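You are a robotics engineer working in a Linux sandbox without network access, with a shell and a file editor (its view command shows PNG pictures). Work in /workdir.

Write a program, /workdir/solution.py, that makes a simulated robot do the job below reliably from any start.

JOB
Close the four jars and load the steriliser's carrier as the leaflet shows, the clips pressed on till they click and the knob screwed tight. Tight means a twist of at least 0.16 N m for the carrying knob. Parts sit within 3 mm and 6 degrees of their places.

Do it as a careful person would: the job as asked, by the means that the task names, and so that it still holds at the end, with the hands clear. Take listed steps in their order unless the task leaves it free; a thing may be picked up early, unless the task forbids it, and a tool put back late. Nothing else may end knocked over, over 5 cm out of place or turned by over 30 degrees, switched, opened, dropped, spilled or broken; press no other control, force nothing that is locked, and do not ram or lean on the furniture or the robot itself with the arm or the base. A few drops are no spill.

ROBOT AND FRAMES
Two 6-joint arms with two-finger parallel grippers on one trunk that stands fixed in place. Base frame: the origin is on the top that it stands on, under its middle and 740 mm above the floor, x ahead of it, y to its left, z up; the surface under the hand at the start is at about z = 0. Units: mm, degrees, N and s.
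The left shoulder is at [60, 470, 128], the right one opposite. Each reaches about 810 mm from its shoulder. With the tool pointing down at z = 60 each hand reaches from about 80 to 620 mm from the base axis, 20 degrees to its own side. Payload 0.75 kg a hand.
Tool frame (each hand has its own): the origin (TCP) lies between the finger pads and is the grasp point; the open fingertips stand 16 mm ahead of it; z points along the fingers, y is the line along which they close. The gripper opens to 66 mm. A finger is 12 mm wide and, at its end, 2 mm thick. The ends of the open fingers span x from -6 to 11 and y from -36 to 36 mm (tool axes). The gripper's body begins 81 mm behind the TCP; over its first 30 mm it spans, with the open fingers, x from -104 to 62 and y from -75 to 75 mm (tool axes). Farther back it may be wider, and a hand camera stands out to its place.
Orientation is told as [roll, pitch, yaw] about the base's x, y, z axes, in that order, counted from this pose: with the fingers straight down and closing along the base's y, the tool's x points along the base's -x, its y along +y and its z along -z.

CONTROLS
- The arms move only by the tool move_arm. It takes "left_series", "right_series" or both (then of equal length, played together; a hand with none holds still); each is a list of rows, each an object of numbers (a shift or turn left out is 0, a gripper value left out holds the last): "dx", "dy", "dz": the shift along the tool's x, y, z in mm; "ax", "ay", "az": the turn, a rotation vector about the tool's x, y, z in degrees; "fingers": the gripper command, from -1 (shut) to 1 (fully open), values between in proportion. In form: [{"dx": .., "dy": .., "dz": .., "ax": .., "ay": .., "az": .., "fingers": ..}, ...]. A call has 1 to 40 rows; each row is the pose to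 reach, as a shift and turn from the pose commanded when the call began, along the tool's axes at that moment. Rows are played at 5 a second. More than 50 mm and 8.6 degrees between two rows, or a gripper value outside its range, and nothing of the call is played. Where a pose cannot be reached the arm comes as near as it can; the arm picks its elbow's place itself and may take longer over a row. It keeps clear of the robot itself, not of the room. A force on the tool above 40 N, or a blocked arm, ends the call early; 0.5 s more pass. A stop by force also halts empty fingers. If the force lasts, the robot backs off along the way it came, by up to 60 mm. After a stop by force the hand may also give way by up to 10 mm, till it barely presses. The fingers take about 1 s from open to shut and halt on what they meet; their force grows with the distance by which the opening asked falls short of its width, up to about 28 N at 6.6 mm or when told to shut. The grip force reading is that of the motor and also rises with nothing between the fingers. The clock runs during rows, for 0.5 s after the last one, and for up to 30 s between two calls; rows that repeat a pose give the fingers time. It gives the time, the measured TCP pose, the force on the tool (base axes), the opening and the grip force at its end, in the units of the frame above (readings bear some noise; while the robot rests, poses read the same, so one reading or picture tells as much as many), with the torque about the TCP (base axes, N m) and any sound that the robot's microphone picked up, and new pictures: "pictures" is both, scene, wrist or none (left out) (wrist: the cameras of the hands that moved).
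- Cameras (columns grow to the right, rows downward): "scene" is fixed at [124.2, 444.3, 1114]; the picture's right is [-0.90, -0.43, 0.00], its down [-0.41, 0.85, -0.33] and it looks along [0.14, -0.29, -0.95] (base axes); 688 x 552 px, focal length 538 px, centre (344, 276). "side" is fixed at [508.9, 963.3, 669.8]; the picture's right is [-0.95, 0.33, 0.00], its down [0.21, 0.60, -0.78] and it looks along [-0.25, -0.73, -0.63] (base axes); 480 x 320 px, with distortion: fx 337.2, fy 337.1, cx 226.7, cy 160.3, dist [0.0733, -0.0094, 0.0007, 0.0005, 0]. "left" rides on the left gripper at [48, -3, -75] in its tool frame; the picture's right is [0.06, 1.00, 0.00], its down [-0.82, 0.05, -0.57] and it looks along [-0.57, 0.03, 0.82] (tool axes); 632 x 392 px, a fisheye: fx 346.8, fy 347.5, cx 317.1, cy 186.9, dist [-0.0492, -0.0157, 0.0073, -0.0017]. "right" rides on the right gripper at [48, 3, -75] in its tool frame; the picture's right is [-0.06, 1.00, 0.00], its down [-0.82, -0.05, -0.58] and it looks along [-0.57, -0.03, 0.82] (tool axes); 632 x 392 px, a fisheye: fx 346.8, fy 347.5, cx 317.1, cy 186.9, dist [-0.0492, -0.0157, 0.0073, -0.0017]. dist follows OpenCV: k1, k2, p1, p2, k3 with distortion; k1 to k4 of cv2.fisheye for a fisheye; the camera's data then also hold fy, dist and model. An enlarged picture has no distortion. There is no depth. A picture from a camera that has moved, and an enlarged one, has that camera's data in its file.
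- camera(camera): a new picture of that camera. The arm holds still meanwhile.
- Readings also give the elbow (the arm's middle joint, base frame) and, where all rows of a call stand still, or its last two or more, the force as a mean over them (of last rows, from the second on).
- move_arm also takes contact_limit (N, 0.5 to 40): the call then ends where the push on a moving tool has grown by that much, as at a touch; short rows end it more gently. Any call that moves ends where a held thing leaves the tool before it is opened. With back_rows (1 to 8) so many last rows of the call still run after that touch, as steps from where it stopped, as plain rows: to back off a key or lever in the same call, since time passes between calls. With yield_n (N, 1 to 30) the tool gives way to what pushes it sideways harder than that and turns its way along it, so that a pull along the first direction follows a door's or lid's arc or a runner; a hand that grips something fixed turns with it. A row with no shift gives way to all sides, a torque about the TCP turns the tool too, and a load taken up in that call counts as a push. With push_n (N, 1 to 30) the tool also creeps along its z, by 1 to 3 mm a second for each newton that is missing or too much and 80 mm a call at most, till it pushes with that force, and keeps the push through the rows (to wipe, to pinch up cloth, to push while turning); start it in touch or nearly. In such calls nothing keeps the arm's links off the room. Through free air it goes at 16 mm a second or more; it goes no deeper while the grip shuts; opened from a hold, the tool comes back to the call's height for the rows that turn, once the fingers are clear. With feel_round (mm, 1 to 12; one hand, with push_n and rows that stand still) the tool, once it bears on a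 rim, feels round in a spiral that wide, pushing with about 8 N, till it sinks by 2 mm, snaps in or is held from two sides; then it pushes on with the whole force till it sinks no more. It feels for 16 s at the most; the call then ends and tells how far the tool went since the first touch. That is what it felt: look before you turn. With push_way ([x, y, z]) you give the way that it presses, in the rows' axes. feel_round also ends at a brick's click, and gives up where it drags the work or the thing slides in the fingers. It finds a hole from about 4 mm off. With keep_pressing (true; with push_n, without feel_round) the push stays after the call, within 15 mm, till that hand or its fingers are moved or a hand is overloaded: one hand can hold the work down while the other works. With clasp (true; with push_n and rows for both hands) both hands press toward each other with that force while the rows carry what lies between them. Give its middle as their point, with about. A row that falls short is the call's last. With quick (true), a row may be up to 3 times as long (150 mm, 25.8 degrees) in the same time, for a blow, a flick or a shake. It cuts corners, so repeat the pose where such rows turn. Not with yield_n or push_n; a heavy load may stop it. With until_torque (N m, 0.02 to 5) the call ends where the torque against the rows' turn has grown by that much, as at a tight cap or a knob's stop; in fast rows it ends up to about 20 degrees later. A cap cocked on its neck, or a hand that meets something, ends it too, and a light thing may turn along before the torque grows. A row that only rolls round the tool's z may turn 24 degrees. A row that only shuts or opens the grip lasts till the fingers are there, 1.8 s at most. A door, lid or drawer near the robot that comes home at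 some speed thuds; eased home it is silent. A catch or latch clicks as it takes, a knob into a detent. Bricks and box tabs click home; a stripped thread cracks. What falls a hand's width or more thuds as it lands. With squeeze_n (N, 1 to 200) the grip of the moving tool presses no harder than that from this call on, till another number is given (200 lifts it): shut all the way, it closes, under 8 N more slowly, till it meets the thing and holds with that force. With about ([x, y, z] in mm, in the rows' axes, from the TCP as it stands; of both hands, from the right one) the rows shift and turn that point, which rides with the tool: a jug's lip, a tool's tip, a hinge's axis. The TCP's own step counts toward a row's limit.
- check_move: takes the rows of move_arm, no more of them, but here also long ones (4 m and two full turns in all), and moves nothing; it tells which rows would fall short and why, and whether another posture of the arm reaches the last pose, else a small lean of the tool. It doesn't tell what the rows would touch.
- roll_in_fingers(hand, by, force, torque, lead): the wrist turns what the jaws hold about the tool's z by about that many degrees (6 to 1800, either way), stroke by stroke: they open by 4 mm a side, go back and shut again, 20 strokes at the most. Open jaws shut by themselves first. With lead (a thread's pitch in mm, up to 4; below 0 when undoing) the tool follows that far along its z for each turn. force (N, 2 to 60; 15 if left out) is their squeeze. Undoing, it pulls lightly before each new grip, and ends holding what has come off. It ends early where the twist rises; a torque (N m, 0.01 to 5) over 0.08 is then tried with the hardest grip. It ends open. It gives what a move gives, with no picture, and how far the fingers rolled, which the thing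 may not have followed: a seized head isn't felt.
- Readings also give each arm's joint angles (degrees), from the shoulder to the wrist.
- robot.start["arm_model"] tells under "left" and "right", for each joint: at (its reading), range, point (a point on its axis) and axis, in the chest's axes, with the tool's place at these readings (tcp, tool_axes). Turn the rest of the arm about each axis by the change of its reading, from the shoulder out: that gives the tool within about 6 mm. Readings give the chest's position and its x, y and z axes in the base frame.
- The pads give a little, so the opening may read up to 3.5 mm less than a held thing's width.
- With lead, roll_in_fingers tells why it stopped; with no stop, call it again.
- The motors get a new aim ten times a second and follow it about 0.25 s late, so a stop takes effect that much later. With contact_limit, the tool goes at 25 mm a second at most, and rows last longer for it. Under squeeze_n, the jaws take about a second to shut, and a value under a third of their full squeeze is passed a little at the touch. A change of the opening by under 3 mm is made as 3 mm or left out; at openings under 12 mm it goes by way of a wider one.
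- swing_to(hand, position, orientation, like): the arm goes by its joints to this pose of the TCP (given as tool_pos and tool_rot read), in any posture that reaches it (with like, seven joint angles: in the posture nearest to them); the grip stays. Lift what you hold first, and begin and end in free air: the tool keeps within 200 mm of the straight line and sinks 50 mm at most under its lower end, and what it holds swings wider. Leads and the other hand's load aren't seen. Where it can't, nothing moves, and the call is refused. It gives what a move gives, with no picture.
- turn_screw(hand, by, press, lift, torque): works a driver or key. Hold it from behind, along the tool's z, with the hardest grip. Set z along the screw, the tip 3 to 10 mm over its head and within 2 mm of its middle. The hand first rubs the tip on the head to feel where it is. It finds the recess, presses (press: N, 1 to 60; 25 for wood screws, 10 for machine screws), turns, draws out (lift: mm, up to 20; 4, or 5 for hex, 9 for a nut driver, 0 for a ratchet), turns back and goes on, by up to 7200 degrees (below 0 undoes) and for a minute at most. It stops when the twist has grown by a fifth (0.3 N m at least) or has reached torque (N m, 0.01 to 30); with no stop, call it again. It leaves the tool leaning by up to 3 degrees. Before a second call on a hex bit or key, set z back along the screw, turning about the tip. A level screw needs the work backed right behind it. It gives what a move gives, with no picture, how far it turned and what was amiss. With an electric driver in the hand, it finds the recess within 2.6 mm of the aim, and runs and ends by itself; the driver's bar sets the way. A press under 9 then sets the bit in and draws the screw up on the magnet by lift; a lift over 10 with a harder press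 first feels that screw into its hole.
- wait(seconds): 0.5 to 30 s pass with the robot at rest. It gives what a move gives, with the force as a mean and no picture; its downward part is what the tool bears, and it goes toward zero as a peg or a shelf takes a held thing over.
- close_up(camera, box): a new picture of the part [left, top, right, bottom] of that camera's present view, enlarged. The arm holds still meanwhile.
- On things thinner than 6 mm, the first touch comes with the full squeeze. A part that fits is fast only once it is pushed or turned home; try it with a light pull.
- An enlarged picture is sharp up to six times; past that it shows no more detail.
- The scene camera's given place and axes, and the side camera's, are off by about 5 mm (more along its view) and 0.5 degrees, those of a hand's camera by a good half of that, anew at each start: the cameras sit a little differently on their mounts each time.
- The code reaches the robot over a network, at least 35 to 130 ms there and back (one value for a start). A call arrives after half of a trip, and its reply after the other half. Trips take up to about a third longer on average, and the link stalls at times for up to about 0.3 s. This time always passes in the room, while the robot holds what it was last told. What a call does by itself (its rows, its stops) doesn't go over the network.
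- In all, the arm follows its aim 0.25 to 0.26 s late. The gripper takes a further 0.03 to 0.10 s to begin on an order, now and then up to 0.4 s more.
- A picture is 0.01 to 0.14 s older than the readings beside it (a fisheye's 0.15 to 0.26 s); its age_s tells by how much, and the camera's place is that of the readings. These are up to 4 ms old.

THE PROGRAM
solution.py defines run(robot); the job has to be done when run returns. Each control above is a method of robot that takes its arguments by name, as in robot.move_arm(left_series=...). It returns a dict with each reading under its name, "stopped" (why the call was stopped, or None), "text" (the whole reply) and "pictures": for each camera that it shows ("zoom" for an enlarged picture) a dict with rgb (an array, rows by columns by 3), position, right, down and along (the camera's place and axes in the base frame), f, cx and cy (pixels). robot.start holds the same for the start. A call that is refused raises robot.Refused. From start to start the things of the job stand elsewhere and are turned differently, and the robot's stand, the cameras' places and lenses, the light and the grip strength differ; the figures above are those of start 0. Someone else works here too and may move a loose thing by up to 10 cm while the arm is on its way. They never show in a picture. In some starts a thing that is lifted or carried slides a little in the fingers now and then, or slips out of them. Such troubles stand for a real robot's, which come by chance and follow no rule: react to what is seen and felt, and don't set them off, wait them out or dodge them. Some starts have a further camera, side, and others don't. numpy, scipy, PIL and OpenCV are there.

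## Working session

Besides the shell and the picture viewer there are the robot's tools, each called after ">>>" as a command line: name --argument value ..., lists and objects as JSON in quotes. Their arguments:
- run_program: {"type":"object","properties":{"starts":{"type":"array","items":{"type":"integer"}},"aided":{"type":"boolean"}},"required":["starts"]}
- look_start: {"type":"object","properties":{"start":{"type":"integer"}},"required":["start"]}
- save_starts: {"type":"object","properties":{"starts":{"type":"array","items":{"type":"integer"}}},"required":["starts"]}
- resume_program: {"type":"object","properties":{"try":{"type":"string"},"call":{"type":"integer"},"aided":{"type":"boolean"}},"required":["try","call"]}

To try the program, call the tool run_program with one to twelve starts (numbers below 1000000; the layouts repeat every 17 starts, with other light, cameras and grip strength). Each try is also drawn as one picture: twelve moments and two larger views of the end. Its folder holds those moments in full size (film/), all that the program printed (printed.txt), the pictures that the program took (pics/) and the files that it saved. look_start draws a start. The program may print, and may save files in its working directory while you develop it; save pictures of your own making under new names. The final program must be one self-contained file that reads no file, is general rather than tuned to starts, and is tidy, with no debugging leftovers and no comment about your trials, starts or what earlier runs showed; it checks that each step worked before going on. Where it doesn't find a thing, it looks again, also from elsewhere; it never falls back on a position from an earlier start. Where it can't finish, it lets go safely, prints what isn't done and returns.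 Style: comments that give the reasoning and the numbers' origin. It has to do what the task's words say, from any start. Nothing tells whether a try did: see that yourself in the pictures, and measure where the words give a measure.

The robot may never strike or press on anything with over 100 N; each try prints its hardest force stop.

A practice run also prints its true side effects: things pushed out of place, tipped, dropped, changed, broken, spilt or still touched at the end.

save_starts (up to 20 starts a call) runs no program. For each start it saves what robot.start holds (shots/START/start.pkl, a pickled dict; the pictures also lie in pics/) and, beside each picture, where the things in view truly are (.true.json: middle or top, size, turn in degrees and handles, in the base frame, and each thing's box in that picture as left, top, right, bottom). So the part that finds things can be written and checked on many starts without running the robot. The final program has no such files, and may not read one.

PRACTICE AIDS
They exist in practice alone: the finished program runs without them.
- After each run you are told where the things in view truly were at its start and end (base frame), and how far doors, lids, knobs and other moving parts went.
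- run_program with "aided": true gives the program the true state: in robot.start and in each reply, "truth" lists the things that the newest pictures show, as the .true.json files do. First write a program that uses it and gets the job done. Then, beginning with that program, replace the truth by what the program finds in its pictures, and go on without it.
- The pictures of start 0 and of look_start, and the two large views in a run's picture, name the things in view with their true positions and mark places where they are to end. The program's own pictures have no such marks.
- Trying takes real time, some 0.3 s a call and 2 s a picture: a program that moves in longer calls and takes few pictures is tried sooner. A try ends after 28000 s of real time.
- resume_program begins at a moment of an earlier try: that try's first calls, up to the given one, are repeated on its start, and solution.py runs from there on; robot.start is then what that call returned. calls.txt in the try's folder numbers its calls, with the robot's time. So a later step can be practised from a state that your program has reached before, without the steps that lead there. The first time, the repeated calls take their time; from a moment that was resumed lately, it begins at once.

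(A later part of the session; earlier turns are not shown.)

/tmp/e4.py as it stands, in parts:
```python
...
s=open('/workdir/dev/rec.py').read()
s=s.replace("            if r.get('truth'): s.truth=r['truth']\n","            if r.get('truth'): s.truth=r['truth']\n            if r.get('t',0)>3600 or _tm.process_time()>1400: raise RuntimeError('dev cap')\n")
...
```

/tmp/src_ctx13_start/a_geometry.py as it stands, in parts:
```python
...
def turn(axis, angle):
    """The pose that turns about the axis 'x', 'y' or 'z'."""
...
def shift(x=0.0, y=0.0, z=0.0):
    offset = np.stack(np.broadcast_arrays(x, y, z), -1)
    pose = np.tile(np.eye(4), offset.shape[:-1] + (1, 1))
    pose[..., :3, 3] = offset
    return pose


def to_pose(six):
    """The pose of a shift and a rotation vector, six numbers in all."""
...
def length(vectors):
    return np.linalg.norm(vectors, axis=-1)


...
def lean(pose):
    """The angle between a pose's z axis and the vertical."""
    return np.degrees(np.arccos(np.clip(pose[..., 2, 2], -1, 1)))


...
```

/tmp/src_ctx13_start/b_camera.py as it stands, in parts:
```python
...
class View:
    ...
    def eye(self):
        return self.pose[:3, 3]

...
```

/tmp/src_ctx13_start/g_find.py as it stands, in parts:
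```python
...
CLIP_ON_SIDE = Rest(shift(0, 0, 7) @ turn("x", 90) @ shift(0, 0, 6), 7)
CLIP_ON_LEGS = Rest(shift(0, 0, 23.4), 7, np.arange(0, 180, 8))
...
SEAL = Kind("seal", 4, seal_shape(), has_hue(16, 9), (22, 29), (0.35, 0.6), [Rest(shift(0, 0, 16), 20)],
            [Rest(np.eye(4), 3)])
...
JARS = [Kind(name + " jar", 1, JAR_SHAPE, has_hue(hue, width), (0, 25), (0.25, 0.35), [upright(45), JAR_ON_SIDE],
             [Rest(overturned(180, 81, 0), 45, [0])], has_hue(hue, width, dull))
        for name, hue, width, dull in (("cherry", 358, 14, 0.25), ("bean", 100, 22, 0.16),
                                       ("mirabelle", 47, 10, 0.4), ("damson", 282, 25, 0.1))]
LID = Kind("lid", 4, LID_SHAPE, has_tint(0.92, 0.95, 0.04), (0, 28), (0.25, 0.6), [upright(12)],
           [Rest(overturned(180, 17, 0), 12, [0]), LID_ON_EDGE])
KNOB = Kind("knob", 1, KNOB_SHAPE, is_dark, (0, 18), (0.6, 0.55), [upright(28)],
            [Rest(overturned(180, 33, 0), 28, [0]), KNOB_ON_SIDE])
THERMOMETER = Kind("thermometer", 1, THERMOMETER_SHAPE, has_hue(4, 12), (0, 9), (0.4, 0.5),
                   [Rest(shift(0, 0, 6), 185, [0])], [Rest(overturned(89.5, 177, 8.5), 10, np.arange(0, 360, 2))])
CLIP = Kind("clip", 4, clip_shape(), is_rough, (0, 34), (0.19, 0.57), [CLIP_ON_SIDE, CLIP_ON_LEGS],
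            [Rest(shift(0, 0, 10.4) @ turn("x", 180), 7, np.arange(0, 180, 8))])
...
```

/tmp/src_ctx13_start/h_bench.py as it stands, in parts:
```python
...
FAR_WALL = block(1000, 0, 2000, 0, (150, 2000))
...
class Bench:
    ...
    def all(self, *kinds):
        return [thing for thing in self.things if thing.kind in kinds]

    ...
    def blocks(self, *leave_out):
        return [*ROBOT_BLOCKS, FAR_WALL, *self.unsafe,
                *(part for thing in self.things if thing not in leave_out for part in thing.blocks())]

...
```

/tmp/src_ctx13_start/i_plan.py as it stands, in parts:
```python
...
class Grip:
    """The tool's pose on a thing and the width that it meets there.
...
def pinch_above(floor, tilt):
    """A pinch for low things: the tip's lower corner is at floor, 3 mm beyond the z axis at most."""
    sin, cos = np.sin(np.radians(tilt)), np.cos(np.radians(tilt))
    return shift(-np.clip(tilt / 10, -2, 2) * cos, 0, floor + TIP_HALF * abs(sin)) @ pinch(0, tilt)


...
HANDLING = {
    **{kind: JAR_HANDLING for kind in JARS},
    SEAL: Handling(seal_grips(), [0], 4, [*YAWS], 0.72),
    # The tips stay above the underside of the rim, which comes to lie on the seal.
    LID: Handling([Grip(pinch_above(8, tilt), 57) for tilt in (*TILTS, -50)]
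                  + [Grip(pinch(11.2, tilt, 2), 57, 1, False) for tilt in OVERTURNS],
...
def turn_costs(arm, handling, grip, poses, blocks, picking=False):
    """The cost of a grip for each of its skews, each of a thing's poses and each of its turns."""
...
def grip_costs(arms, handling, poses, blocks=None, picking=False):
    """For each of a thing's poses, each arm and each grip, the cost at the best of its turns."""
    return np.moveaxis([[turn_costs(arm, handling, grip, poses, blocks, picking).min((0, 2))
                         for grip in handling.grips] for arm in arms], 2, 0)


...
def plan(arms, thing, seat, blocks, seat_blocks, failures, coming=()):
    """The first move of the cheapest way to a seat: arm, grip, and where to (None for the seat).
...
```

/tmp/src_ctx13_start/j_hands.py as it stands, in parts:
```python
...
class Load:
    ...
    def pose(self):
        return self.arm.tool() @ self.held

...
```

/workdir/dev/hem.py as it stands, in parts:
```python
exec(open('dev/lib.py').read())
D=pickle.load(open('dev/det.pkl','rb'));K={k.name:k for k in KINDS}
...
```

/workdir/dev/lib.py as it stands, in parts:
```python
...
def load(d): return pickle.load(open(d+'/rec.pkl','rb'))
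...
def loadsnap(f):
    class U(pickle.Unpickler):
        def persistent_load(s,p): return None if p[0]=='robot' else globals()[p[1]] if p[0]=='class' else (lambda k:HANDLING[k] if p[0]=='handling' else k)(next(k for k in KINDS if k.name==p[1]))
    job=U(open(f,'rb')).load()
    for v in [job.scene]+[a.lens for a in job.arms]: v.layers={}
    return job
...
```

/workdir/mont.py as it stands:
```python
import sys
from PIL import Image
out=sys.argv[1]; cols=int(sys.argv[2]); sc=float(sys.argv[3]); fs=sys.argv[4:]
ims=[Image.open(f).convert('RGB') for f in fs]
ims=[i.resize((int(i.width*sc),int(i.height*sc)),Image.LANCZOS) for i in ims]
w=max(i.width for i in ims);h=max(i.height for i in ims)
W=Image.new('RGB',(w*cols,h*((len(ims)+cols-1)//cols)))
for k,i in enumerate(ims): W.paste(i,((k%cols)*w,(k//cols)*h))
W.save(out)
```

```bash
cd /workdir && python3 - <<'E'
import glob,re,numpy as np
for f in sorted(glob.glob('runs/03[3-7]_*/out.txt')):
    L=open(f).read().split('\n')
    for i,l in enumerate(L):
        if re.match(r'\[\d+\] CLIP',l):
            nxt=[x for x in L[i+1:i+40] if 'PLACED' in x or 'TROUBLE' in x or ' CLIP' in x][:1]
            j=L.index(nxt[0],i) if nxt else i
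            pr=[x for x in L[i:j] if '  press' in x]
            dn=[x for x in L[max(0,i-12):i] if '  down' in x][-1:]
            print(f[5:17],re.sub(r'(\.\d\d)\d+',r'\1',l)[:70].ljust(58),'|',dn[0].split('down')[1][:48] if dn else '','|',len(pr),re.sub(r'(\.\d\d)\d+',r'\1',nxt[0])[7:20] if nxt else '')
E
```

```text
033_start103 [740] CLIP [-0.25  0.79  3.73] -0.47 0.15                  |  -1.5 [ 0.76 -0.57  1.71] [0.2, -3.0, 13.2] None | 4 LACED clip [0
033_start103 [818] CLIP [0.57 0.1  1.01] -0.39 0.40                     |  -1.5 [-0.71 -0.37  2.36] [1.2, -4.2, 13.6] None | 9 LIP [0.93 0.0
033_start103 [838] CLIP [0.93 0.01 1.2 ] -0.34 0.77                     |  | 9 LIP [0.84 0.0
033_start103 [858] CLIP [0.84 0.01 0.9 ] -0.56 0.70                     |  | 8 ROUBLE the cl
033_start103 [920] CLIP [ 1.07 -0.06  1.01] 0.47 0.61                   |  -1.5 [-0.19  0.41  0.69] [2.5, -3.7, 8.6] None  | 8 LIP [1.08 0.0
033_start103 [939] CLIP [1.08 0.02 1.07] 0.32 0.36                      |  | 9 LIP [ 1.03 -0
033_start103 [959] CLIP [ 1.03 -0.13  1.18] 0.10 0.40                   |  | 9 ROUBLE the cl
033_start103 [1022] CLIP [0.01 0.34 1.99] -0.78 0.98                    |  -1.5 [-0.01 -1.01  2.28] [0.1, -2.0, 12.2] None | 9 CLIP [-1.19  
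033_start103 [1042] CLIP [-1.19  0.28  1.17] -0.72 1.20                 |  | 9 CLIP [-1.15  
033_start103 [1062] CLIP [-1.15  0.4   1.  ] -0.67 1.29                 |  | 10 TROUBLE the c
033_start103 [1124] CLIP [-0.63 -0.08  0.97] 0.24 0.58                  |  -1.5 [-0.05 -0.    1.25] [1.7, -1.2, 5.9] None  | 9 CLIP [-0.51  
033_start103 [1144] CLIP [-0.51  0.13  1.12] 0.46 0.77                  |  | 9 CLIP [-0.57  
033_start103 [1164] CLIP [-0.57  0.27  0.95] -0.93 0.71                 |  | 10 TROUBLE the c
033_start103 [1228] CLIP [-0.55  0.33  1.06] -0.16 0.58                 |  -1.5 [-0.02 -0.81  1.22] [1.4, -4.7, 8.5] None  | 10 CLIP [-1.06 -
033_start103 [1251] CLIP [-1.06 -0.19  0.94] -0.30 0.83                 |  | 9 CLIP [-1.22  
033_start103 [1271] CLIP [-1.22  0.88  0.82] -0.02 1.50                 |  | 9 TROUBLE the c
033_start103 [1332] CLIP [-0.85  1.62  1.08] -0.18 0.62                 |  -1.5 [ 0.28 -1.43  2.21] [2.5, -4.5, 9.3] None  | 9 CLIP [-1.08 -
033_start103 [1352] CLIP [-1.08 -0.02  0.97] -0.16 0.73                 |  | 8 CLIP [-0.77  
033_start103 [1371] CLIP [-0.77  0.07  1.08] -0.18 0.42                 |  | 9 TROUBLE the c
033_start103 [1443] CLIP [-1.37 -0.27  2.09] 0.10 0.43                  |  -1.5 [-0.03  0.36  0.93] [5.7, 23.5, 1.8] None  | 11 CLIP [-1.42  
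033_start103 [1472] CLIP [-1.42  0.22  1.45] 0.47 0.61                  |  | 11 CLIP [-1.66  
033_start103 [1495] CLIP [-1.66  0.19  1.33] 0.72 1.09                  |  | 11 TROUBLE the c
033_start103 [1566] CLIP [-1.7   0.46  0.87] 0.42 0.73                  |  -1.5 [-1.91 -0.55  0.4 ] [8.1, 24.7, 2.1] None  | 11 CLIP [-1.03  
033_start103 [1595] CLIP [-1.03  0.3   1.01] 0.28 0.82                  |  | 11 CLIP [-0.62  
033_start103 [1620] CLIP [-0.62  0.11  2.19] 0.41 0.78                  |  | 11 TROUBLE the c
033_start114 [582] CLIP [ 0.53 -0.55  1.73] 0.28 0.36                   |  -1.5 [1.75 1.   3.4 ] [0.8, -0.1, 8.0] None Non | 5 LACED clip [ 
033_start114 [657] CLIP [-1.17  0.46  1.7 ] 0.24 0.35                   |  -1.5 [ 1.48 -0.38  3.02] [1.7, 0.8, 7.6] None N | 4 LACED clip [ 
033_start114 [731] CLIP [ 0.66 -0.46  1.54] 0.57 0.27                   |  -1.5 [-0.09 -1.5   2.66] [0.3, 1.3, 8.3] None N | 5 LACED clip [ 
033_start114 [814] CLIP [-0.2  -0.72  1.91] -3.28 0.71                  |  -1.5 [0.38 0.96 1.35] [0.6, 1.5, 7.2] None None | 0 ROUBLE the cl
033_start114 [854] CLIP [-0.72 -0.15  4.3 ] -0.06 0.73                  |  -1.5 [0.2  0.43 3.1 ] [10.1, 15.6, 5.5] None No | 7 LACED clip [0
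035_start107 [808] CLIP [-0.76  0.02  2.86] -0.04 0.51                  |  -1.5 [0.62 0.11 3.47] [10.2, -12.3, 3.6] None N | 8 LACED clip [0
035_start107 [992] CLIP [0.06 0.6  1.87] 0.20 0.86                      |  -1.5 [ 0.48 -0.59  1.94] [5.7, -4.7, 13.8] None | 6 PLACED clip [
035_start107 [1046] CLIP [-2.39 -0.37  1.86] 0.39 0.43                  |  -1.5 [ 1.96 -0.26  4.43] [-0.6, 0.1, 6.3] None  | 7 PLACED clip [
035_start107 [1148] CLIP [ 1.64 -3.92 -0.19] 0.88 1.12                  |  -1.5 [-0.32 -0.07 -1.52] [-0.4, -0.9, 3.8] None | 0 TROUBLE the c
035_start107 [1183] CLIP [0.69 0.81 2.03] 0.73 0.39                     |  -1.5 [ 0.41 -1.64  2.45] [3.4, -5.3, 13.2] None | 3 PLACED clip [
035_start121 [707] CLIP [-0.86  0.12  1.49] -0.20 0.92                  |  -1.5 [ 0.32 -0.43  2.71] [0.3, 1.1, 6.9] None N | 8 LACED clip [0
035_start121 [783] CLIP [0.82 0.19 2.8 ] -0.24 0.22                     |  -1.5 [ 0.36 -0.14  3.77] [12.0, 11.6, 4.0] None | 4 LACED clip [ 
036_start109 [737] CLIP [-0.34 -0.07  5.03] -0.09 0.77                  |  -1.5 [-0.33  0.7   4.85] [7.8, 7.7, 1.7] None N | 7 LACED clip [-
036_start109 [786] CLIP [-0.88  1.28  1.74] 0.27 0.08                   |  -1.5 [1.69 0.23 3.38] [0.1, 5.1, 7.1] None None | 8 LACED clip [0
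036_start109 [835] CLIP [-0.73  3.9   0.21] 0.88 0.50                   |  -1.5 [1.11 0.41 2.52] [-0.6, 1.5, 7.1] None Non | 0 ROUBLE the cl
036_start109 [869] CLIP [-0.24 -0.41  2.86] 0.02 0.65                   |  -1.5 [-0.18  0.01  3.5 ] [11.3, 16.4, 6.3] None | 8 LACED clip [-
036_start109 [951] CLIP [0.53 0.13 2.68] -0.61 0.31                     |  -1.5 [ 0.58 -0.39  3.94] [12.7, -11.2, 4.4] Non | 8 LACED clip [0
036_start204 [782] CLIP [ 0.53 -0.62  1.74] 0.08 0.52                   |  -1.5 [0.75 1.07 3.2 ] [-1.1, 1.7, 7.4] None Non | 4 LACED clip [ 
036_start204 [856] CLIP [0.45 0.17 1.16] 0.02 0.75                      |  -1.5 [0.03 0.5  1.95] [13.2, 16.0, 2.9] None No | 8 LACED clip [-
036_start204 [1140] CLIP [ 0.57 -0.93  2.6 ] 0.12 1.59                  |  -1.5 [ 0.96 -1.05  4.31] [-1.3, -0.2, 9.2] None | 5 PLACED clip [
036_start205 [792] CLIP [0.92 0.77 3.61] -0.41 0.99                     |  -1.5 [ 0.1  -1.18  2.73] [0.4, -1.1, 12.5] None | 4 LACED clip [ 
036_start205 [871] CLIP [-0.65  0.61  1.81] -1.04 0.44                  |  -1.5 [-0.16 -0.45  2.88] [0.4, -0.9, 10.0] None | 3 LACED clip [-
036_start205 [1005] CLIP [-0.9  -0.11  2.43] 0.37 0.59                  |  -1.5 [-1.16  1.44  3.1 ] [1.4, 3.7, 12.9] None  | 5 PLACED clip [
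036_start207 [700] CLIP [ 1.11 -0.19  2.59] 0.55 0.48                   |  -1.5 [ 0.39 -0.41  3.28] [12.2, -15.1, 2.7] Non | 7 LACED clip [0
036_start207 [755] CLIP [-0.04 -0.14  2.98] 0.52 0.81                   |  -1.5 [0.13 1.18 3.93] [-0.3, -2.0, 7.6] None No | 8 LACED clip [0
036_start207 [844] CLIP [-0.04 -0.34  1.7 ] 0.10 0.09                   |  -1.5 [ 0.71 -0.72  2.5 ] [3.3, -4.1, 14.3] None | 5 LACED clip [ 
036_start207 [946] CLIP [-0.67  1.12  2.25] -0.98 0.39                  |  -1.5 [ 0.25 -1.95  3.27] [0.7, -2.2, 7.8] None  | 3 LACED clip [0
037_start221 [665] CLIP [-0.55 -0.41  2.12] 0.50 0.73                   |  -1.5 [ 0.84 -1.2   2.18] [3.6, -4.7, 13.3] None | 4 LACED clip [0
037_start221 [739] CLIP [-0.63  0.6   2.2 ] 0.50 0.58                   |  -1.5 [1.14 0.32 2.04] [-1.0, 3.5, 7.4] None Non | 5 LACED clip [0
037_start221 [816] CLIP [-1.28 -0.42  1.94] -0.71 1.07                  |  -1.5 [0.59 0.42 2.39] [13.1, 15.6, 3.6] None No | 9 LACED clip [-
037_start221 [935] CLIP [-0.08  0.19  2.84] -0.16 0.87                  |  -1.5 [ 0.26 -0.53  4.33] [10.2, -10.5, 1.8] Non | 6 LACED clip [ 
037_start223 [1056] CLIP [ 1.84 -2.   -0.68] 0.39 0.26                  |  -1.5 [-1.1  -1.54 -0.17] [0.7, -0.5, 3.8] None  | 0 TROUBLE the c
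037_start225 [718] CLIP [-0.5   0.68  2.01] 0.21 0.61                   |  -1.5 [0.18 0.85 2.67] [0.2, 8.4, 9.4] None None | 5 LACED clip [0
037_start225 [797] CLIP [-0.31  0.08  2.24] 1.29 0.37                   |  -1.5 [ 1.48 -0.86  3.02] [4.5, -3.6, 12.3] None | 6 LACED clip [0
037_start225 [876] CLIP [0.35 0.77 2.03] -0.43 0.59                     |  -1.5 [ 1.2  -1.22  2.22] [-0.6, 0.1, 8.7] None  | 3 LACED clip [0
037_start225 [956] CLIP [-0.8   0.59  3.38] 0.21 0.87                   |  -1.5 [ 0.76 -0.39  2.37] [4.8, -5.5, 13.6] None | 4 LACED clip [0
037_start227 [787] CLIP [-0.71 -3.62  0.01] -0.68 0.41                  |  -1.5 [-1.46 -1.59  1.11] [4.4, -4.9, 12.0] None | 0 ROUBLE the cl
037_start227 [820] CLIP [-0.57  0.33  1.22] 0.43 0.94                   |  -1.5 [ 1.25 -0.63  2.26] [2.8, -2.5, 11.1] None | 3 LACED clip [0
037_start227 [893] CLIP [-0.28 -0.97  0.91] -0.26 0.56                  |  -1.5 [0.71 0.23 1.93] [10.6, 14.1, 2.6] None No | 5 LACED clip [0
037_start227 [939] CLIP [ 0.48 -0.33  1.75] 0.59 0.46                   |  -1.5 [1.44 0.96 3.15] [-1.9, 2.9, 7.8] None Non | 8 LACED clip [-
037_start227 [990] CLIP [0.46 0.63 2.26] -0.06 1.18                     |  -1.5 [0.85 0.34 4.52] [-1.6, 1.1, 7.1] None Non | 6 PLACED clip [
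037_start229 [689] CLIP [-1.22 -0.76  2.49] -0.96 0.73                  |  -1.5 [ 0.32 -0.21  2.02] [-1.4, 0.4, 8.4] None  | 3 LACED clip [0
037_start229 [777] CLIP [-0.01  0.15  1.89] 0.34 0.53                   |  -1.5 [ 0.18 -0.48  3.73] [4.3, -2.9, 13.0] None | 8 LACED clip [0
037_start229 [868] CLIP [ 0.43 -0.02  3.06] 0.05 0.63                   |  -1.5 [ 0.35 -0.33  3.36] [12.7, -14.4, 4.6] Non | 6 LACED clip [ 
037_start229 [942] CLIP [-0.84 -0.21  1.87] -1.08 0.50                  |  -1.5 [ 0.01 -1.16  3.71] [-0.7, -1.2, 9.0] None | 7 LACED clip [ 
037_start230 [624] CLIP [-1.79  0.95  3.36] -0.01 0.94                  |  -1.5 [0.11 1.31 1.84] [4.4, 4.4, 8.9] None None | 3 LACED clip [0
037_start230 [670] CLIP [ 0.39 -0.43  1.68] 1.17 0.75                   |  -1.5 [0.65 0.74 4.32] [-0.5, 3.4, 7.4] None Non | 7 LACED clip [0
037_start230 [783] CLIP [0.24 0.06 2.19] 0.14 0.67                      |  -1.5 [ 0.59 -0.63  2.86] [-1.6, -0.7, 7.9] None | 3 LACED clip [0
037_start230 [908] CLIP [-0.35 -0.55  1.88] 0.34 0.39                   |  -1.5 [-0.53  0.1   5.7 ] [10.5, -10.5, 6.2] Non | 8 LACED clip [0
037_start231 [742] CLIP [ 1.07 -0.57  2.72] 0.29 0.71                   |  -1.5 [ 0.58 -0.53  3.66] [-1.0, 0.3, 8.0] None  | 5 LACED clip [-
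037_start231 [832] CLIP [0.09 0.26 2.61] 0.13 0.62                      |  -1.5 [-0.27 -0.38  2.33] [11.1, -14.1, 3.3] Non | 8 LACED clip [0
037_start231 [907] CLIP [ 0.88 -0.44  4.65] -0.01 1.18                  |  -1.5 [-0.05 -0.63  4.01] [10.8, 13.8, 5.7] None | 6 LACED clip [0
037_start231 [981] CLIP [-0.18  0.18  1.67] 0.38 0.52                   |  -1.5 [0.9  1.09 1.8 ] [-1.4, 2.3, 6.4] None Non | 3 LACED clip [-
037_start232 [915] CLIP [ 0.35 -0.4   4.5 ] -0.28 0.02                  |  -1.5 [ 0.31 -1.03  2.73] [5.4, -2.3, 11.4] None | 8 LACED clip [0
037_start232 [999] CLIP [1.16 1.11 3.8 ] -0.39 0.97                     |  -1.5 [0.36 0.58 3.48] [9.1, 18.2, 4.2] None Non | 4 PLACED clip [
037_start232 [1121] CLIP [-0.2  -0.05  4.27] -0.23 0.35                 |  -1.5 [ 0.42 -0.16  3.57] [10.9, 12.2, 5.3] None | 7 PLACED clip [
037_start232 [1197] CLIP [-0.15  0.67  2.2 ] 0.38 0.53                  |  -1.5 [0.83 0.92 3.05] [-1.9, 0.8, 8.7] None Non | 4 PLACED clip [
037_start234 [774] CLIP [-0.77  0.35  3.35] -0.10 0.66                  |  -1.5 [0.43 0.08 4.44] [14.6, -16.3, 5.1] None N | 8 LACED clip [0
037_start234 [848] CLIP [-0.56  0.25  3.2 ] -0.10 0.50                  |  -1.5 [-0.04 -0.49  2.72] [12.8, -13.2, 4.2] Non | 7 LACED clip [-
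037_start234 [925] CLIP [-0.59 -0.31  2.07] 0.67 0.76                   |  -1.5 [1.44 0.24 3.55] [-1.2, 2.0, 8.0] None Non | 6 LACED clip [ 
037_start234 [1005] CLIP [-1.36 -0.45  2.32] -2.40 1.05                 |  -1.5 [ 1.2  -1.81  6.63] [-2.2, -0.3, 12.2] Non | 2 PLACED clip [
037_start235 [701] CLIP [-0.08  0.21  1.87] -0.34 0.39                  |  -1.5 [-0.08 -0.32  2.33] [11.6, -16.8, 3.7] Non | 7 LACED clip [-
037_start235 [755] CLIP [-0.46  0.04  1.92] 0.16 0.63                   |  -1.5 [1.22 1.16 3.31] [-1.3, 0.7, 7.7] None Non | 4 LACED clip [-
037_start235 [860] CLIP [ 1.33 -0.    4.35] -0.02 1.31                  |  -1.5 [ 0.6  -0.23  2.88] [10.3, 13.5, 4.2] None | 7 LACED clip [0
037_start235 [938] CLIP [ 0.26 -0.12  2.17] 0.73 0.61                   |  -1.5 [0.53 0.5  2.72] [-0.4, 4.3, 6.7] None Non | 7 LACED clip [0
```

```bash
cd /workdir && python3 - <<'E'
exec(open('dev/lib.py').read())
for d in sorted(glob.glob('runs/03[5-7]_*')):
    try: s,calls,SV=load(d)
    except Exception: continue
    out={}
    for i,(n,k,r) in enumerate(calls):
        if isinstance(r,dict) and r.get('truth'):
            T=r['truth']
            for c in T:
                if 'clip' in c['name'] and abs(c['centre'][2]-99)<0.6:
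                    for j in T:
                        if 'jar' in j['name'] and 'lid' not in j['name'] and length(np.subtract(j['centre'],c['centre'])[:2])<10:
                            out[j['name']]=(np.subtract(c['centre'],j['centre'])[:2].tolist(),c['yaw'])
    car=[t['yaw'] for t in s['truth'] if 'carrier' in t['name']]
    print(d[5:],car,out)
E
```

```text
035_start107 [-84.0] {'bean jar': ([0.0, 0.0], -84.0), 'mirabelle jar': ([0.0, 0.0], 96.0)}
035_start109 [-92.0] {}
035_start121 [-89.0] {'bean jar': ([0.0, 0.0], -89.0)}
035_start123 [-96.0] {}
036_start109 [-92.0] {'damson jar': ([0.0, 0.0], 89.0), 'cherry jar': ([0.0, 0.0], -91.0)}
036_start121 [-89.0] {}
036_start123 [-96.0] {}
036_start204 [-92.0] {'mirabelle jar': ([0.0, 0.0], 88.0)}
036_start205 [168.0] {'damson jar': ([0.0, 0.0], 168.0), 'cherry jar': ([0.0, 0.0], -12.0)}
036_start207 [-88.0] {'bean jar': ([0.0, 0.0], 93.0), 'cherry jar': ([0.0, 0.0], -88.0)}
037_start221 [-92.0] {'mirabelle jar': ([0.0, 0.0], -92.0), 'cherry jar': ([0.0, 0.0], -92.0)}
037_start223 [-89.0] {}
037_start225 [-96.0] {'bean jar': ([0.0, 0.0], -96.0), 'cherry jar': ([0.0, 0.0], -96.0)}
037_start227 [-91.0] {'cherry jar': ([0.0, 0.0], -91.0), 'damson jar': ([0.0, 0.0], 90.0)}
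037_start229 [-91.0] {'mirabelle jar': ([0.0, 0.0], 89.0), 'bean jar': ([0.0, 0.0], -91.0)}
037_start230 [-90.0] {'mirabelle jar': ([0.0, 0.0], 90.0), 'cherry jar': ([0.0, 0.0], -90.0)}
037_start231 [-90.0] {'mirabelle jar': ([1.0, 0.0], 90.0), 'bean jar': ([0.0, 0.0], -90.0)}
037_start232 [-90.0] {'bean jar': ([0.0, 0.0], -90.0), 'damson jar': ([0.0, 0.0], 90.0)}
037_start234 [-90.0] {'cherry jar': ([0.0, 0.0], 90.0), 'mirabelle jar': ([0.0, 0.0], 88.0)}
037_start235 [-93.0] {'cherry jar': ([0.0, 0.0], -93.0), 'bean jar': ([0.0, 0.0], -92.0)}
```

```bash
cd /workdir && python3 - <<'E'
import glob,re,subprocess
R={'clip':(0.39,0.6),'seal':(0.35,0.6),'jar':(0.27,0.5),'thermometer':(0.2,0.7)}
out={k:[] for k in R}
for f in sorted(glob.glob('runs/03[2-7]_*/out.txt')):
    for l in open(f):
        m=re.match(r'\[(\d+)\] measure (\w+(?: jar)?) moved (.*) score ([\d.]+) seen ([\d.]+)',l)
        if m and float(m[5])>0.1:
            k='jar' if 'jar' in m[2] else m[2]
            if k in R and R[k][0]<=float(m[4])<=R[k][1]:
                g=glob.glob(f[:-7]+'v%04d_*'%int(m[1]))
                if g: out[k].append((g[0],m[4],m[5]))
for k,v in out.items(): print(k,[(a[5:23],b,c) for a,b,c in v])
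open('/tmp/l1','w').write(' '.join(a for a,_,_ in out['clip']+out['thermometer']))
open('/tmp/l2','w').write(' '.join(a for a,_,_ in out['seal']))
open('/tmp/l3','w').write(' '.join(a for a,_,_ in out['jar']))
E
python3 mont.py /tmp/a.png 5 0.45 $(cat /tmp/l1)
```

```text
clip [('035_start107/v0831', '0.47', '0.96'), ('035_start107/v0833', '0.44', '0.96'), ('035_start107/v0917', '0.54', '1.00'), ('035_start107/v0919', '0.48', '0.95'), ('035_start107/v1118', '0.58', '1.00'), ('037_start230/v0850', '0.59', '1.00')]
seal [('033_start103/v1022', '0.56', '0.70'), ('033_start103/v1042', '0.58', '0.84'), ('033_start103/v1062', '0.56', '0.82'), ('033_start103/v1144', '0.51', '0.68'), ('033_start103/v1164', '0.52', '0.68'), ('033_start103/v1228', '0.60', '0.56'), ('033_start103/v1251', '0.50', '0.67'), ('033_start103/v1271', '0.49', '0.68'), ('033_start103/v1332', '0.49', '0.64'), ('033_start103/v1352', '0.56', '0.82'), ('033_start103/v1371', '0.56', '0.82'), ('033_start103/v1443', '0.56', '0.46'), ('033_start103/v1472', '0.51', '0.82'), ('033_start103/v1495', '0.50', '0.82'), ('033_start103/v1566', '0.45', '0.63'), ('033_start103/v1595', '0.52', '0.82'), ('033_start103/v1620', '0.52', '0.82'), ('033_start109/v0601', '0.36', '1.00'), ('033_start109/v0621', '0.35', '0.95'), ('034_start121/v0209', '0.39', '0.80'), ('034_start121/v0350', '0.42', '0.93'), ('035_start107/v0889', '0.60', '1.00'), ('035_start107/v0891', '0.55', '1.00'), ('037_start227/v0893', '0.56', '0.47'), ('037_start231/v0680', '0.56', '1.00'), ('037_start231/v0682', '0.57', '1.00'), ('037_start231/v0962', '0.60', '0.93')]
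jar [('033_start107/v0282', '0.47', '0.98'), ('033_start107/v0287', '0.35', '1.00'), ('035_start107/v0222', '0.49', '0.98'), ('035_start109/v0248', '0.45', '0.70'), ('035_start121/v0198', '0.49', '1.00'), ('035_start123/v0345', '0.41', '0.88'), ('035_start123/v0354', '0.31', '0.91'), ('035_start123/v0375', '0.34', '0.90'), ('035_start123/v0377', '0.37', '0.89'), ('035_start123/v0382', '0.39', '0.86'), ('036_start109/v0234', '0.47', '0.68'), ('037_start223/v1131', '0.42', '0.44')]
thermometer [('037_start232/v1658', '0.35', '0.84'), ('037_start232/v1660', '0.38', '0.82'), ('037_start234/v1222', '0.69', '1.00')]
```

View /tmp/a.png

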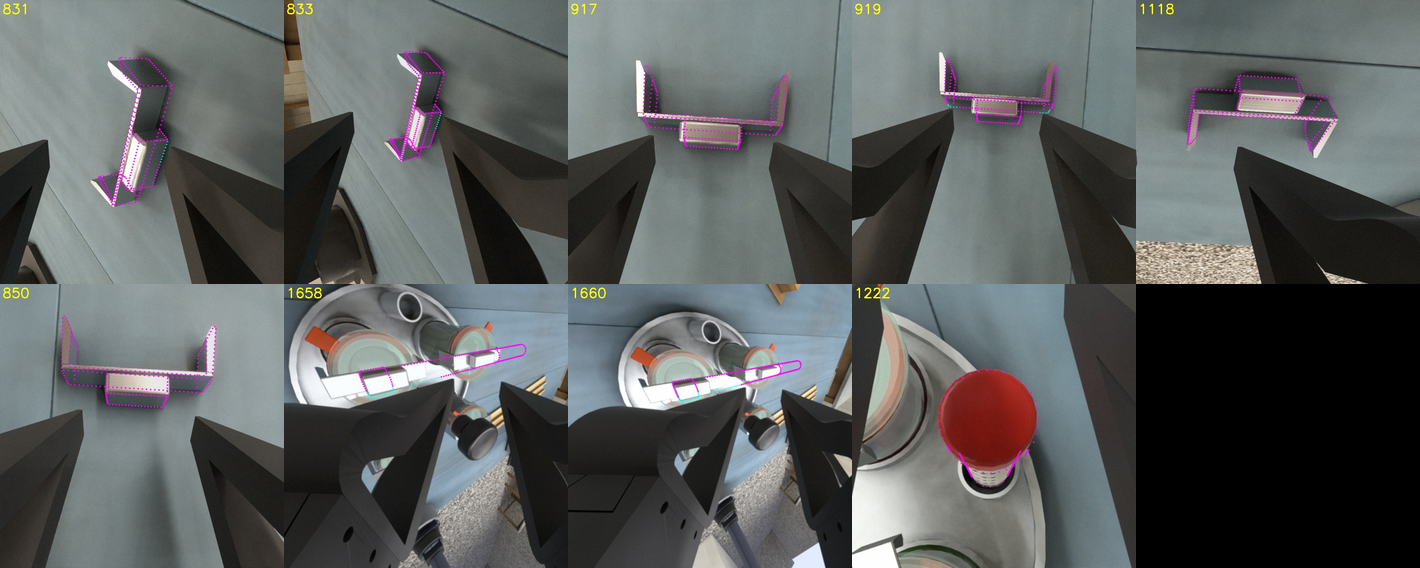

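```bash
cd /workdir && cat > dev/reach.py <<'E'
exec(open('/workdir/dev/lib.py').read())
b=loadsnap('/workdir/runs/037_start223/s0126.snap')
for a in b.arms: a.errors=a.USUAL.copy()
def rmap(kind,rest,label):
    h=HANDLING[kind]
    print(label)
    for r in (640,670,700,720,740,760,780,800):
        p=np.array([60+r*np.cos(np.radians(35)),-470+r*np.sin(np.radians(35))])
        poses=shift(*p)@turn('z',np.arange(0,360,10))@rest
        c=np.array([turn_costs(b.arms[1],h,g,poses,[FAR_WALL],True).min((0,2)) for g in h.grips])
        print('  ',r,''.join('.' if not np.isfinite(x) else str(min(9,int(x*3))) for x in c.min(0)))
rmap(CLIP,CLIP_ON_SIDE.pose,'clip side');rmap(CLIP,CLIP_ON_LEGS.pose,'clip legs');rmap(CLIP,CLIP.fallen[0].pose,'clip back')
rmap(LID,np.eye(4),'lid');rmap(KNOB,np.eye(4),'knob');rmap(JARS[0],np.eye(4),'jar');rmap(SEAL,np.eye(4),'seal')
import collections
far=collections.defaultdict(list)
for f in sorted(glob.glob('/workdir/shots/*/pics/000_scene.true.json'),key=lambda f:int(f.split('/')[3]))[:17]:
    T=json.load(open(f));T=T if isinstance(T,list) else T.get('things',T)
    for t in T:
        c=t['centre'];far[t['name'].split()[-1]].append(round(min(np.hypot(c[0]-60,abs(c[1])-470),9999)))
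for k,v in far.items(): print(k,sorted(v)[-12:],len(v))
E
python3 dev/reach.py
```

```text
clip side
   640 000000001111111111000000000011111100
   670 100000111111111111110000011111111111
   700 111111122222222222211111112211111122
   720 221112333222222223332111223322222233
   740 4332..55433233233455..23344.322223.4
   760 .......554433334455.................
   780 ....................................
   800 ....................................
clip legs
   640 000000000100000010000000000100000010
   670 100000011112222111100000011112222111
   700 111111112211111122111111112211111122
   720 .211112.4322222234.211112.4322222234
   740 ...22....43222234....22....43222234.
   760 ..........434434............434434..
   780 ....................................
   800 ....................................
clip back
   640 222332221222222221222332221222222221
   670 233443322222222222233443322222222222
   700 334554332222222222334554332222222222
   720 445..5443222222223445..5443222222223
   740 55....55443333334455....554433333344
   760 5......554445544455......55444554445
   780 ........6.5....5.6........6.5....5.6
   800 ....................................
lid
   640 000000000000000000000000000000000000
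   670 000000000000000000000000000000000000
   700 111111111111111111111111111111111111
   720 111111111111111111111111111111111111
   740 222222222222222222222222222222222222
   760 55.55.55.55.55.55.55.55.55.55.55.55.
   780 ....................................
   800 ....................................
knob
   640 111111111111111111111111111111111111
   670 222222222222222222222222222222222222
   700 222222222222222222222222222222222222
   720 333333333333333333333333333333333333
   740 333333333333333333333333333333333333
   760 555555555555555555555555555555555555
   780 ....................................
   800 ....................................
jar
   640 000000000000000000000000000000000000
   670 000000000000000000000000000000000000
   700 111111111111111111111111111111111111
   720 222222222222222222222222222222222222
   740 333333333333333333333333333333333333
   760 44.44.44.44.44.44.44.44.44.44.44.44.
   780 ....................................
   800 ....................................
seal
   640 222222222222222100000220000012222222
   670 333333333333333311000220001133333333
   700 333333333333333432111331112343333333
   720 ..................111..111..........
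   740 ...................11..11...........
   760 ....................2..2............
   780 ....................................
   800 ....................................
carrier [516, 524, 528, 534, 534, 534, 536, 537, 544, 547, 554, 576] 17
jar [464, 465, 480, 483, 484, 536, 589, 625, 633, 643, 700, 742] 68
seal [346, 353, 361, 371, 395, 397, 399, 404, 405, 411, 427, 477] 68
lid [445, 457, 466, 486, 489, 492, 498, 506, 519, 570, 626, 708] 68
thermometer [563, 570, 571, 582, 601, 605, 606, 618, 627, 650, 654, 662] 17
clip [654, 667, 675, 679, 682, 683, 693, 699, 708, 722, 730, 739] 34
```

```bash
cd /workdir && cat > /tmp/t.py <<'E'
exec(open('/workdir/dev/lib.py').read())
b=loadsnap('/workdir/runs/037_start223/s0126.snap')
clip=min(b.all(CLIP),key=lambda t:length(t.middle-[585,-33,7]))
clip.pose=to_pose(np.array([664.5,-14.7,5.91,51.13,-95.99,-92.39]));print(clip.middle)
seat=b.steps[3][0]
try: print(plan(b.arms,clip,seat.pose(b.carrier),b.blocks(clip),b.blocks(clip),[])[2])
except Exception as e: print(e)
for a in b.arms: a.errors=a.USUAL.copy()
def rmap(grips,rest,label):
    h=HANDLING[CLIP]
    print(label)
    for r in (720,740,750,760,770,780):
        p=np.array([60+r*np.cos(np.radians(35)),-470+r*np.sin(np.radians(35))])
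        poses=shift(*p)@turn('z',np.arange(0,360,10))@rest
        c=np.array([turn_costs(b.arms[1],h,g,poses,[FAR_WALL],True).min((0,2)) for g in grips])
        print('  ',r,''.join('.' if not np.isfinite(x) else str(min(9,int(x*3))) for x in c.min(0)))
G=HANDLING[CLIP].grips
sides = turn("z", [0, 180]);lying=turn("x", -90);sk=(0, 15, -15, 30, -30)
rmap(G,CLIP_ON_SIDE.pose,'now')
E1=[Grip(lying @ shift(0, -5.2) @ side @ pinch_above(-5, tilt), 10.4, 0, False, skews=sk) for side in sides for tilt in (-52,)]
rmap(G+E1,CLIP_ON_SIDE.pose,'-52')
E2=[Grip(lying @ shift(x, -0.7) @ side @ pinch_above(-5, tilt), 1.5, 0.6, False, skews=sk+(45,-45)) for x in (-22,22) for side in sides for tilt in (42,-52)]
rmap(G+E1+E2,CLIP_ON_SIDE.pose,'bar')
rmap(G,CLIP_ON_LEGS.pose,'legs now')
E3=[Grip(pinch_above(2, tilt), 14,skews=sk) for tilt in (42,50,-52,-60)]
rmap(G+E3,CLIP_ON_LEGS.pose,'legs skew')
E
python3 /tmp/t.py; grep -n "def clip_shape" -A14 src/f_shapes.py
```

```text
[673.93 -21.52   6.38]
the clip cannot be brought to its place from where it seems to be
now
   720 221112333222222223332111223322222233
   740 4332..55433233233455..23344.322223.4
   750 ......65443333334456........332233..
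   760 .......554433334455.................
   770 ........6655..5566..................
   780 ....................................
-52
   720 221112233222222223322111223322222233
   740 332222454332332334542222334532222354
   750 443234554433333344554323445.332233.5
   760 5......554433334455......5..........
   770 ........6655..5566..................
   780 ....................................
bar
   720 221112233222222223322111223322222233
   740 332222344332332334432222334532222354
   750 433233344433333344433323345633223365
   760 4433334554433334455433334457......75
   770 6443356.6655..5566.653344677......77
   780 ....................................
legs now
   720 .211112.4322222234.211112.4322222234
   740 ...22....43222234....22....43222234.
   750 .........44344344..........44344344.
   760 ..........434434............434434..
   770 ....................................
   780 ....................................
legs skew
   720 221111223322222233221111223322222233
   740 322222234432222344322222234432222344
   750 432222345443443445432222345443443445
   760 .434434.5.434434.5.434434.5.434434.5
   770 ....................................
   780 ....................................
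84:def clip_shape():
85-    """The bar along x with its origin under the middle, the legs below and the block on top."""
86-    leg = [(29.8, 0), (29.8, -17), (32.8, -23.4), (34, -23.4), (32.4, 1.6)]
87-    band = prism(leg + [(-x, z) for x, z in leg[::-1]], -7, 7, SOFT, step=2)
88-    top = cuboid(-13.1, 13.1, -6.8, 6.8, 1.6, 10.4, SOFT, step=1.5)
89-    return Shape(moved(turn("x", 90), band), top[top[:, 2] > 2])
90-
91-
92-def stand_shape():
93-    body = cuboid(-28, 28, -28, 28, 5, 45, SOFT)
94-    return Shape(cuboid(-39.8, 39.8, -39.8, 39.8, 1, 5, OUTLINE), body[body[:, 2] > 5.1],
95-                 lathe((12, 45, UNSEEN), (8, 45, SOFT), (8, 30, UNSEEN)))
96-
97-
98-RACK_SHAPE = Shape(cuboid(-40, 40, -166, 166, 0, 5, OUTLINE, step=5), tone=warmth)
```

```bash
cd /workdir && ls runs/037_start232/*.snap runs/037_start235/*.snap | tr '\n' ' ' | sed 's/runs.037_start//g'; echo; grep -E "TIGHT|plan" runs/037_start232/out.txt | tail -12 | cut -c1-120; grep -E "TIGHT|plan" runs/037_start235/out.txt | sed -n '18,30p' | cut -c1-120; for f in runs/03[5-7]*/out.txt; do grep -A1 "TIGHT \[" $f | grep plan | head -1 | sed "s|^|${f:5:12} |"; done
```

```text
232/s0090.snap 232/s0117.snap 232/s0128.snap 232/s0154.snap 232/s0165.snap 232/s0187.snap 232/s0198.snap 232/s0226.snap 232/s0237.snap 232/s0265.snap 232/s0286.snap 232/s0310.snap 232/s0329.snap 232/s0351.snap 232/s0383.snap 232/s0401.snap 232/s0403.snap 232/s0663.snap 232/s0682.snap 232/s0704.snap 232/s0713.snap 232/s0734.snap 232/s0745.snap 232/s0772.snap 232/s0781.snap 232/s0805.snap 232/s0816.snap 232/s0901.snap 232/s0929.snap 232/s0983.snap 232/s1007.snap 232/s1024.snap 232/s1107.snap 232/s1132.snap 232/s1183.snap 232/s1205.snap 232/s1227.snap 232/s1237.snap 232/s1339.snap 232/s1361.snap 232/s1380.snap 232/s1398.snap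 232/s1416.snap 232/s1434.snap 232/s1452.snap 232/s1470.snap 232/s1476.snap 232/s1478.snap 232/s1660.snap 235/s0088.snap 235/s0114.snap 235/s0125.snap 235/s0146.snap 235/s0155.snap 235/s0177.snap 235/s0190.snap 235/s0216.snap 235/s0229.snap 235/s0257.snap 235/s0280.snap 235/s0304.snap 235/s0338.snap 235/s0362.snap 235/s0389.snap 235/s0412.snap 235/s0475.snap 235/s0500.snap 235/s0509.snap 235/s0530.snap 235/s0539.snap 235/s0560.snap 235/s0571.snap 235/s0593.snap 235/s0602.snap 235/s0685.snap 235/s0712.snap 235/s0741.snap 235/s0763.snap 235/s0844.snap 235/s0873.snap 235/s0924.snap 235/s0951.snap 235/s0974.snap 235/s0986.snap 235/s1085.snap 235/s1107.snap 235/s1125.snap 235/s1142.snap 235/s1159.snap 235/s1176.snap 235/s1193.snap 235/s1210.snap 235/s1227.snap 235/s1244.snap 235/s1261.snap 
[960] plan [('right', 8, 0, [341.0, 2.0])] 1.18
[1007] plan [('right', 22, 0, [510.0, -434.0]), ('right', 4, 45, [341.0, -90.0])] 3.67
[1029] plan [('right', 19, 30, [473.0, -435.0]), ('right', 4, 45, [470.0, -440.0]), ('right', 8, 0, [436.0, -90.0])] 4.9
[1057] plan [('right', 4, 45, [470.0, -440.0]), ('right', 8, 0, [436.0, -90.0])] 3.22
[1083] plan [('right', 8, 0, [436.0, -90.0])] 1.09
[1132] plan [('right', 22, 0, [510.0, -434.0]), ('right', 4, 45, [341.0, -90.0])] 3.65
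[1160] plan [('right', 4, 45, [341.0, -90.0])] 2.47
[1205] plan [('right', 0, 0, [388.0, -43.0])] 1.17
[1336] TIGHT True 7 [387.56 -42.69 136.37] t 2292.1
[1339] TIGHT [387.37 -42.5  135.71]
[1339] plan [('right', 2, 25, [476.0, -43.0])] 1.88
[1650] plan [('left', 3, 45, [475.0, -43.0])] 2.11
[796] plan [('right', 4, 45, [430.0, -440.0]), ('right', 8, 0, [371.0, -43.0])] 3.22
[823] plan [('right', 8, 0, [371.0, -43.0])] 1.08
[873] plan [('right', 27, 42, [433.0, -435.0]), ('right', 4, 45, [283.0, 53.0])] 4.48
[900] plan [('right', 4, 45, [283.0, 53.0])] 2.42
[951] plan [('right', 10, 3, [326.0, 6.0])] 1.28
[1082] TIGHT True 7 [326.08   5.71 136.37] t 1665.1
[1085] TIGHT [325.83   5.69 135.56]
[1085] plan [('right', 2, 25, [414.0, 1.0])] 1.83
035_start107 [1354] plan [('right', 3, 45, [464.0, 64.0])] 2.06
036_start109 [1112] plan [('right', 3, 45, [491.0, 32.0])] 2.02
036_start205 [1149] plan [('right', 3, 45, [182.0, -66.0])] 1.98
036_start207 [1121] plan [('right', 3, 45, [442.0, 100.0])] 2.08
037_start221 [1123] plan [('right', 3, 45, [451.0, 56.0])] 2.02
037_start225 [1127] plan [('right', 3, 45, [455.0, 89.0])] 2.15
037_start227 [1152] plan [('right', 3, 45, [424.0, 47.0])] 2.02
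037_start229 [1120] plan [('right', 3, 45, [464.0, 68.0])] 2.03
037_start230 [1121] plan [('right', 3, 45, [475.0, 59.0])] 2.07
037_start231 [1115] plan [('right', 3, 45, [426.0, -1.0])] 1.97
037_start232 [1339] plan [('right', 2, 25, [476.0, -43.0])] 1.88
037_start234 [1174] plan [('right', 3, 45, [478.0, 41.0])] 2.03
037_start235 [1085] plan [('right', 2, 25, [414.0, 1.0])] 1.83
```

```bash
cd /workdir && cat > /tmp/t.py <<'E'
exec(open('/workdir/dev/lib.py').read())
for f in ('232/s1339','235/s1085'):
    b=loadsnap('/workdir/runs/037_start%s.snap'%f)
    t=b.all(THERMOMETER)[0];h=HANDLING[THERMOMETER];seat=b.steps[5][0]
    c=grip_costs(b.arms,h,t.pose[None],b.blocks(t),True)[0]+1.5*grip_costs(b.arms,h,seat.pose(b.carrier)[None],b.blocks(t))[0]
    print(t.middle,c)
print([(round(180-float(lean(g.pose))),round(g.cost,2)) for g in h.grips])
E
python3 /tmp/t.py; awk -F'[][]' '$2>=1339 && $2<=1362' runs/037_start232/out.txt | grep -v settle | cut -c1-200;  awk -F'[][]' '$2>=1120' runs/037_start229/out.txt | grep -v settle | cut -c1-200
```

```text
[ 578.92 -204.87   98.01] [[ inf  inf  inf  inf  inf  inf  inf  inf  inf  inf  inf  inf  inf  inf  inf]
 [ inf 1.04 0.88 1.   1.52 1.43 1.94 2.   2.52 1.59 2.11 2.05 2.57 2.65 3.16]]
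[ 346.04 -271.52   98.01] [[ inf  inf  inf  inf  inf  inf  inf  inf  inf  inf  inf  inf  inf  inf  inf]
 [ inf 0.92 0.83 0.96 1.48 1.41 1.93 1.98 2.51 1.6  2.12 2.06 2.58 2.64 3.16]]
[(0, 0.3), (25, 0.3), (25, 0.3), (45, -0.13), (45, 0.29), (60, -0.42), (60, -0.01), (75, -0.8), (75, -0.39), (45, 0.37), (45, 0.79), (60, 0.08), (60, 0.49), (75, -0.3), (75, 0.11)]
[1339] measure knob moved [-0.19  0.2  -0.66 -0.01 -0.01 -0.08] score 0.91 seen 1.00
[1339] TIGHT [387.37 -42.5  135.71]
[1339] plan [('right', 2, 25, [476.0, -43.0])] 1.88
[1343] measure thermometer moved [-0.32 -0.43  0.82 -0.26  0.05  0.93] score 0.92 seen 1.00
[1348] measure thermometer moved [-0.53 -0.24 -0.39 -0.18  0.21 -0.  ] score 0.92 seen 0.78
[1349]   in 8 [-2.51 -0.08 -2.12]
[1350]   in 0 [2.04 0.6  1.68]
[1353] gripped 15.6 33.5 skew 0
[1354]   lift [ 0.29 -0.44 -1.51]
[1356] in hand thermometer [ 0.59  0.06 -0.32 -0.03  0.17  0.3 ] score 0.97 0.60 seen 0.46 open 15.6 slide [-1.   -0.06 -2.22 -0.05 -0.06  0.18] 
[1359] measure carrier moved [-0.31 -0.22 -0.01 -0.01  0.01  0.11] score 0.71 seen 0.01
[1361] measure carrier moved [-0.63 -0.04 -0.    0.    0.    0.  ] score 0.82 seen 0.01
[1361] TROUBLE the carrier is not where it was ['  File "solution.py", line 2035, in look_at', '           ~~~~~~~~~~~~^^^^^^^^^^^^^^^^^^^^^^^^^^^^^', '    raise Lost(thing)']
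[1120] measure knob moved [-0.07  0.18 -0.81  0.02  0.05 -1.75] score 0.89 seen 1.00
[1120] TIGHT [375.6   68.38 135.58]
[1120] plan [('right', 3, 45, [464.0, 68.0])] 2.03
[1129] measure thermometer moved [-0.67  0.39 -0.3   0.15  0.36  1.81] score 0.96 seen 1.00
[1134] measure thermometer moved [ 0.05  0.03  0.17 -0.   -0.04 -1.64] score 0.96 seen 1.00
[1135]   in 8 [ 0.85 -0.39  3.52]
[1136]   in 0 [-1.38 -0.94 -3.07]
[1139] gripped 12.6 33.2 skew 0
[1140]   lift [-0.65 -0.18 -0.72]
[1142] in hand thermometer [ 0.86 -0.47  0.63  0.08  0.56 -0.28] score 0.75 0.79 seen 0.69 open 12.6 slide [-0.54  0.1  -0.44 -0.22  0.74 -0.29] 
[1148] measure carrier moved [-0.31  0.07  0.04 -0.   -0.03 -0.16] score 0.89 seen 0.20
[1151] in hand thermometer [-0.15 -0.59 -0.27  0.12 -0.21  0.15] score 0.83 0.83 seen 0.70 open 12.6 slide [-0.3   0.01 -0.33 -0.1   0.53 -0.13] 
[1154]   down 44.0 [-0.8  -0.42 43.66] [16.4, 17.5, 3.7] None None
[1155]   down 34.9 [-0.35 -0.09 35.48] [14.8, 16.6, 2.6] None None
[1156]   down 25.8 [-0.36 -0.22 26.76] [16.0, 16.8, 2.1] None None
[1157]   down 16.7 [-0.37 -0.35 17.04] [14.3, 15.9, 1.7] None None
[1158]   down 7.6 [ 0.81  0.04 10.96] [13.4, 13.7, 1.7] None None
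[1159]   down -1.5 [0.75 0.35 2.55] [13.5, 13.3, 1.5] None None
[1164] measure thermometer moved [-0.2  -0.6  -2.4  -0.5  -0.03  2.06] score 0.92 seen 1.00
[1164] LET GO thermometer [0.48 0.55 0.23] 1.9037364519087578 0.30083824785745544
[1164]    truth preserving thermometer [471.0, 56.0, 104.0] -3.0 0 [12.0, 196.0]
[1164] PLACED thermometer [0.48 0.55 0.23] 1.9037364519087578 0.30083824785745544 t 1811.9
[1164]    truth preserving thermometer [471.0, 56.0, 104.0] -3.0 0 [12.0, 196.0]
[1168] real time 2265 cpu 130 peak 430
```

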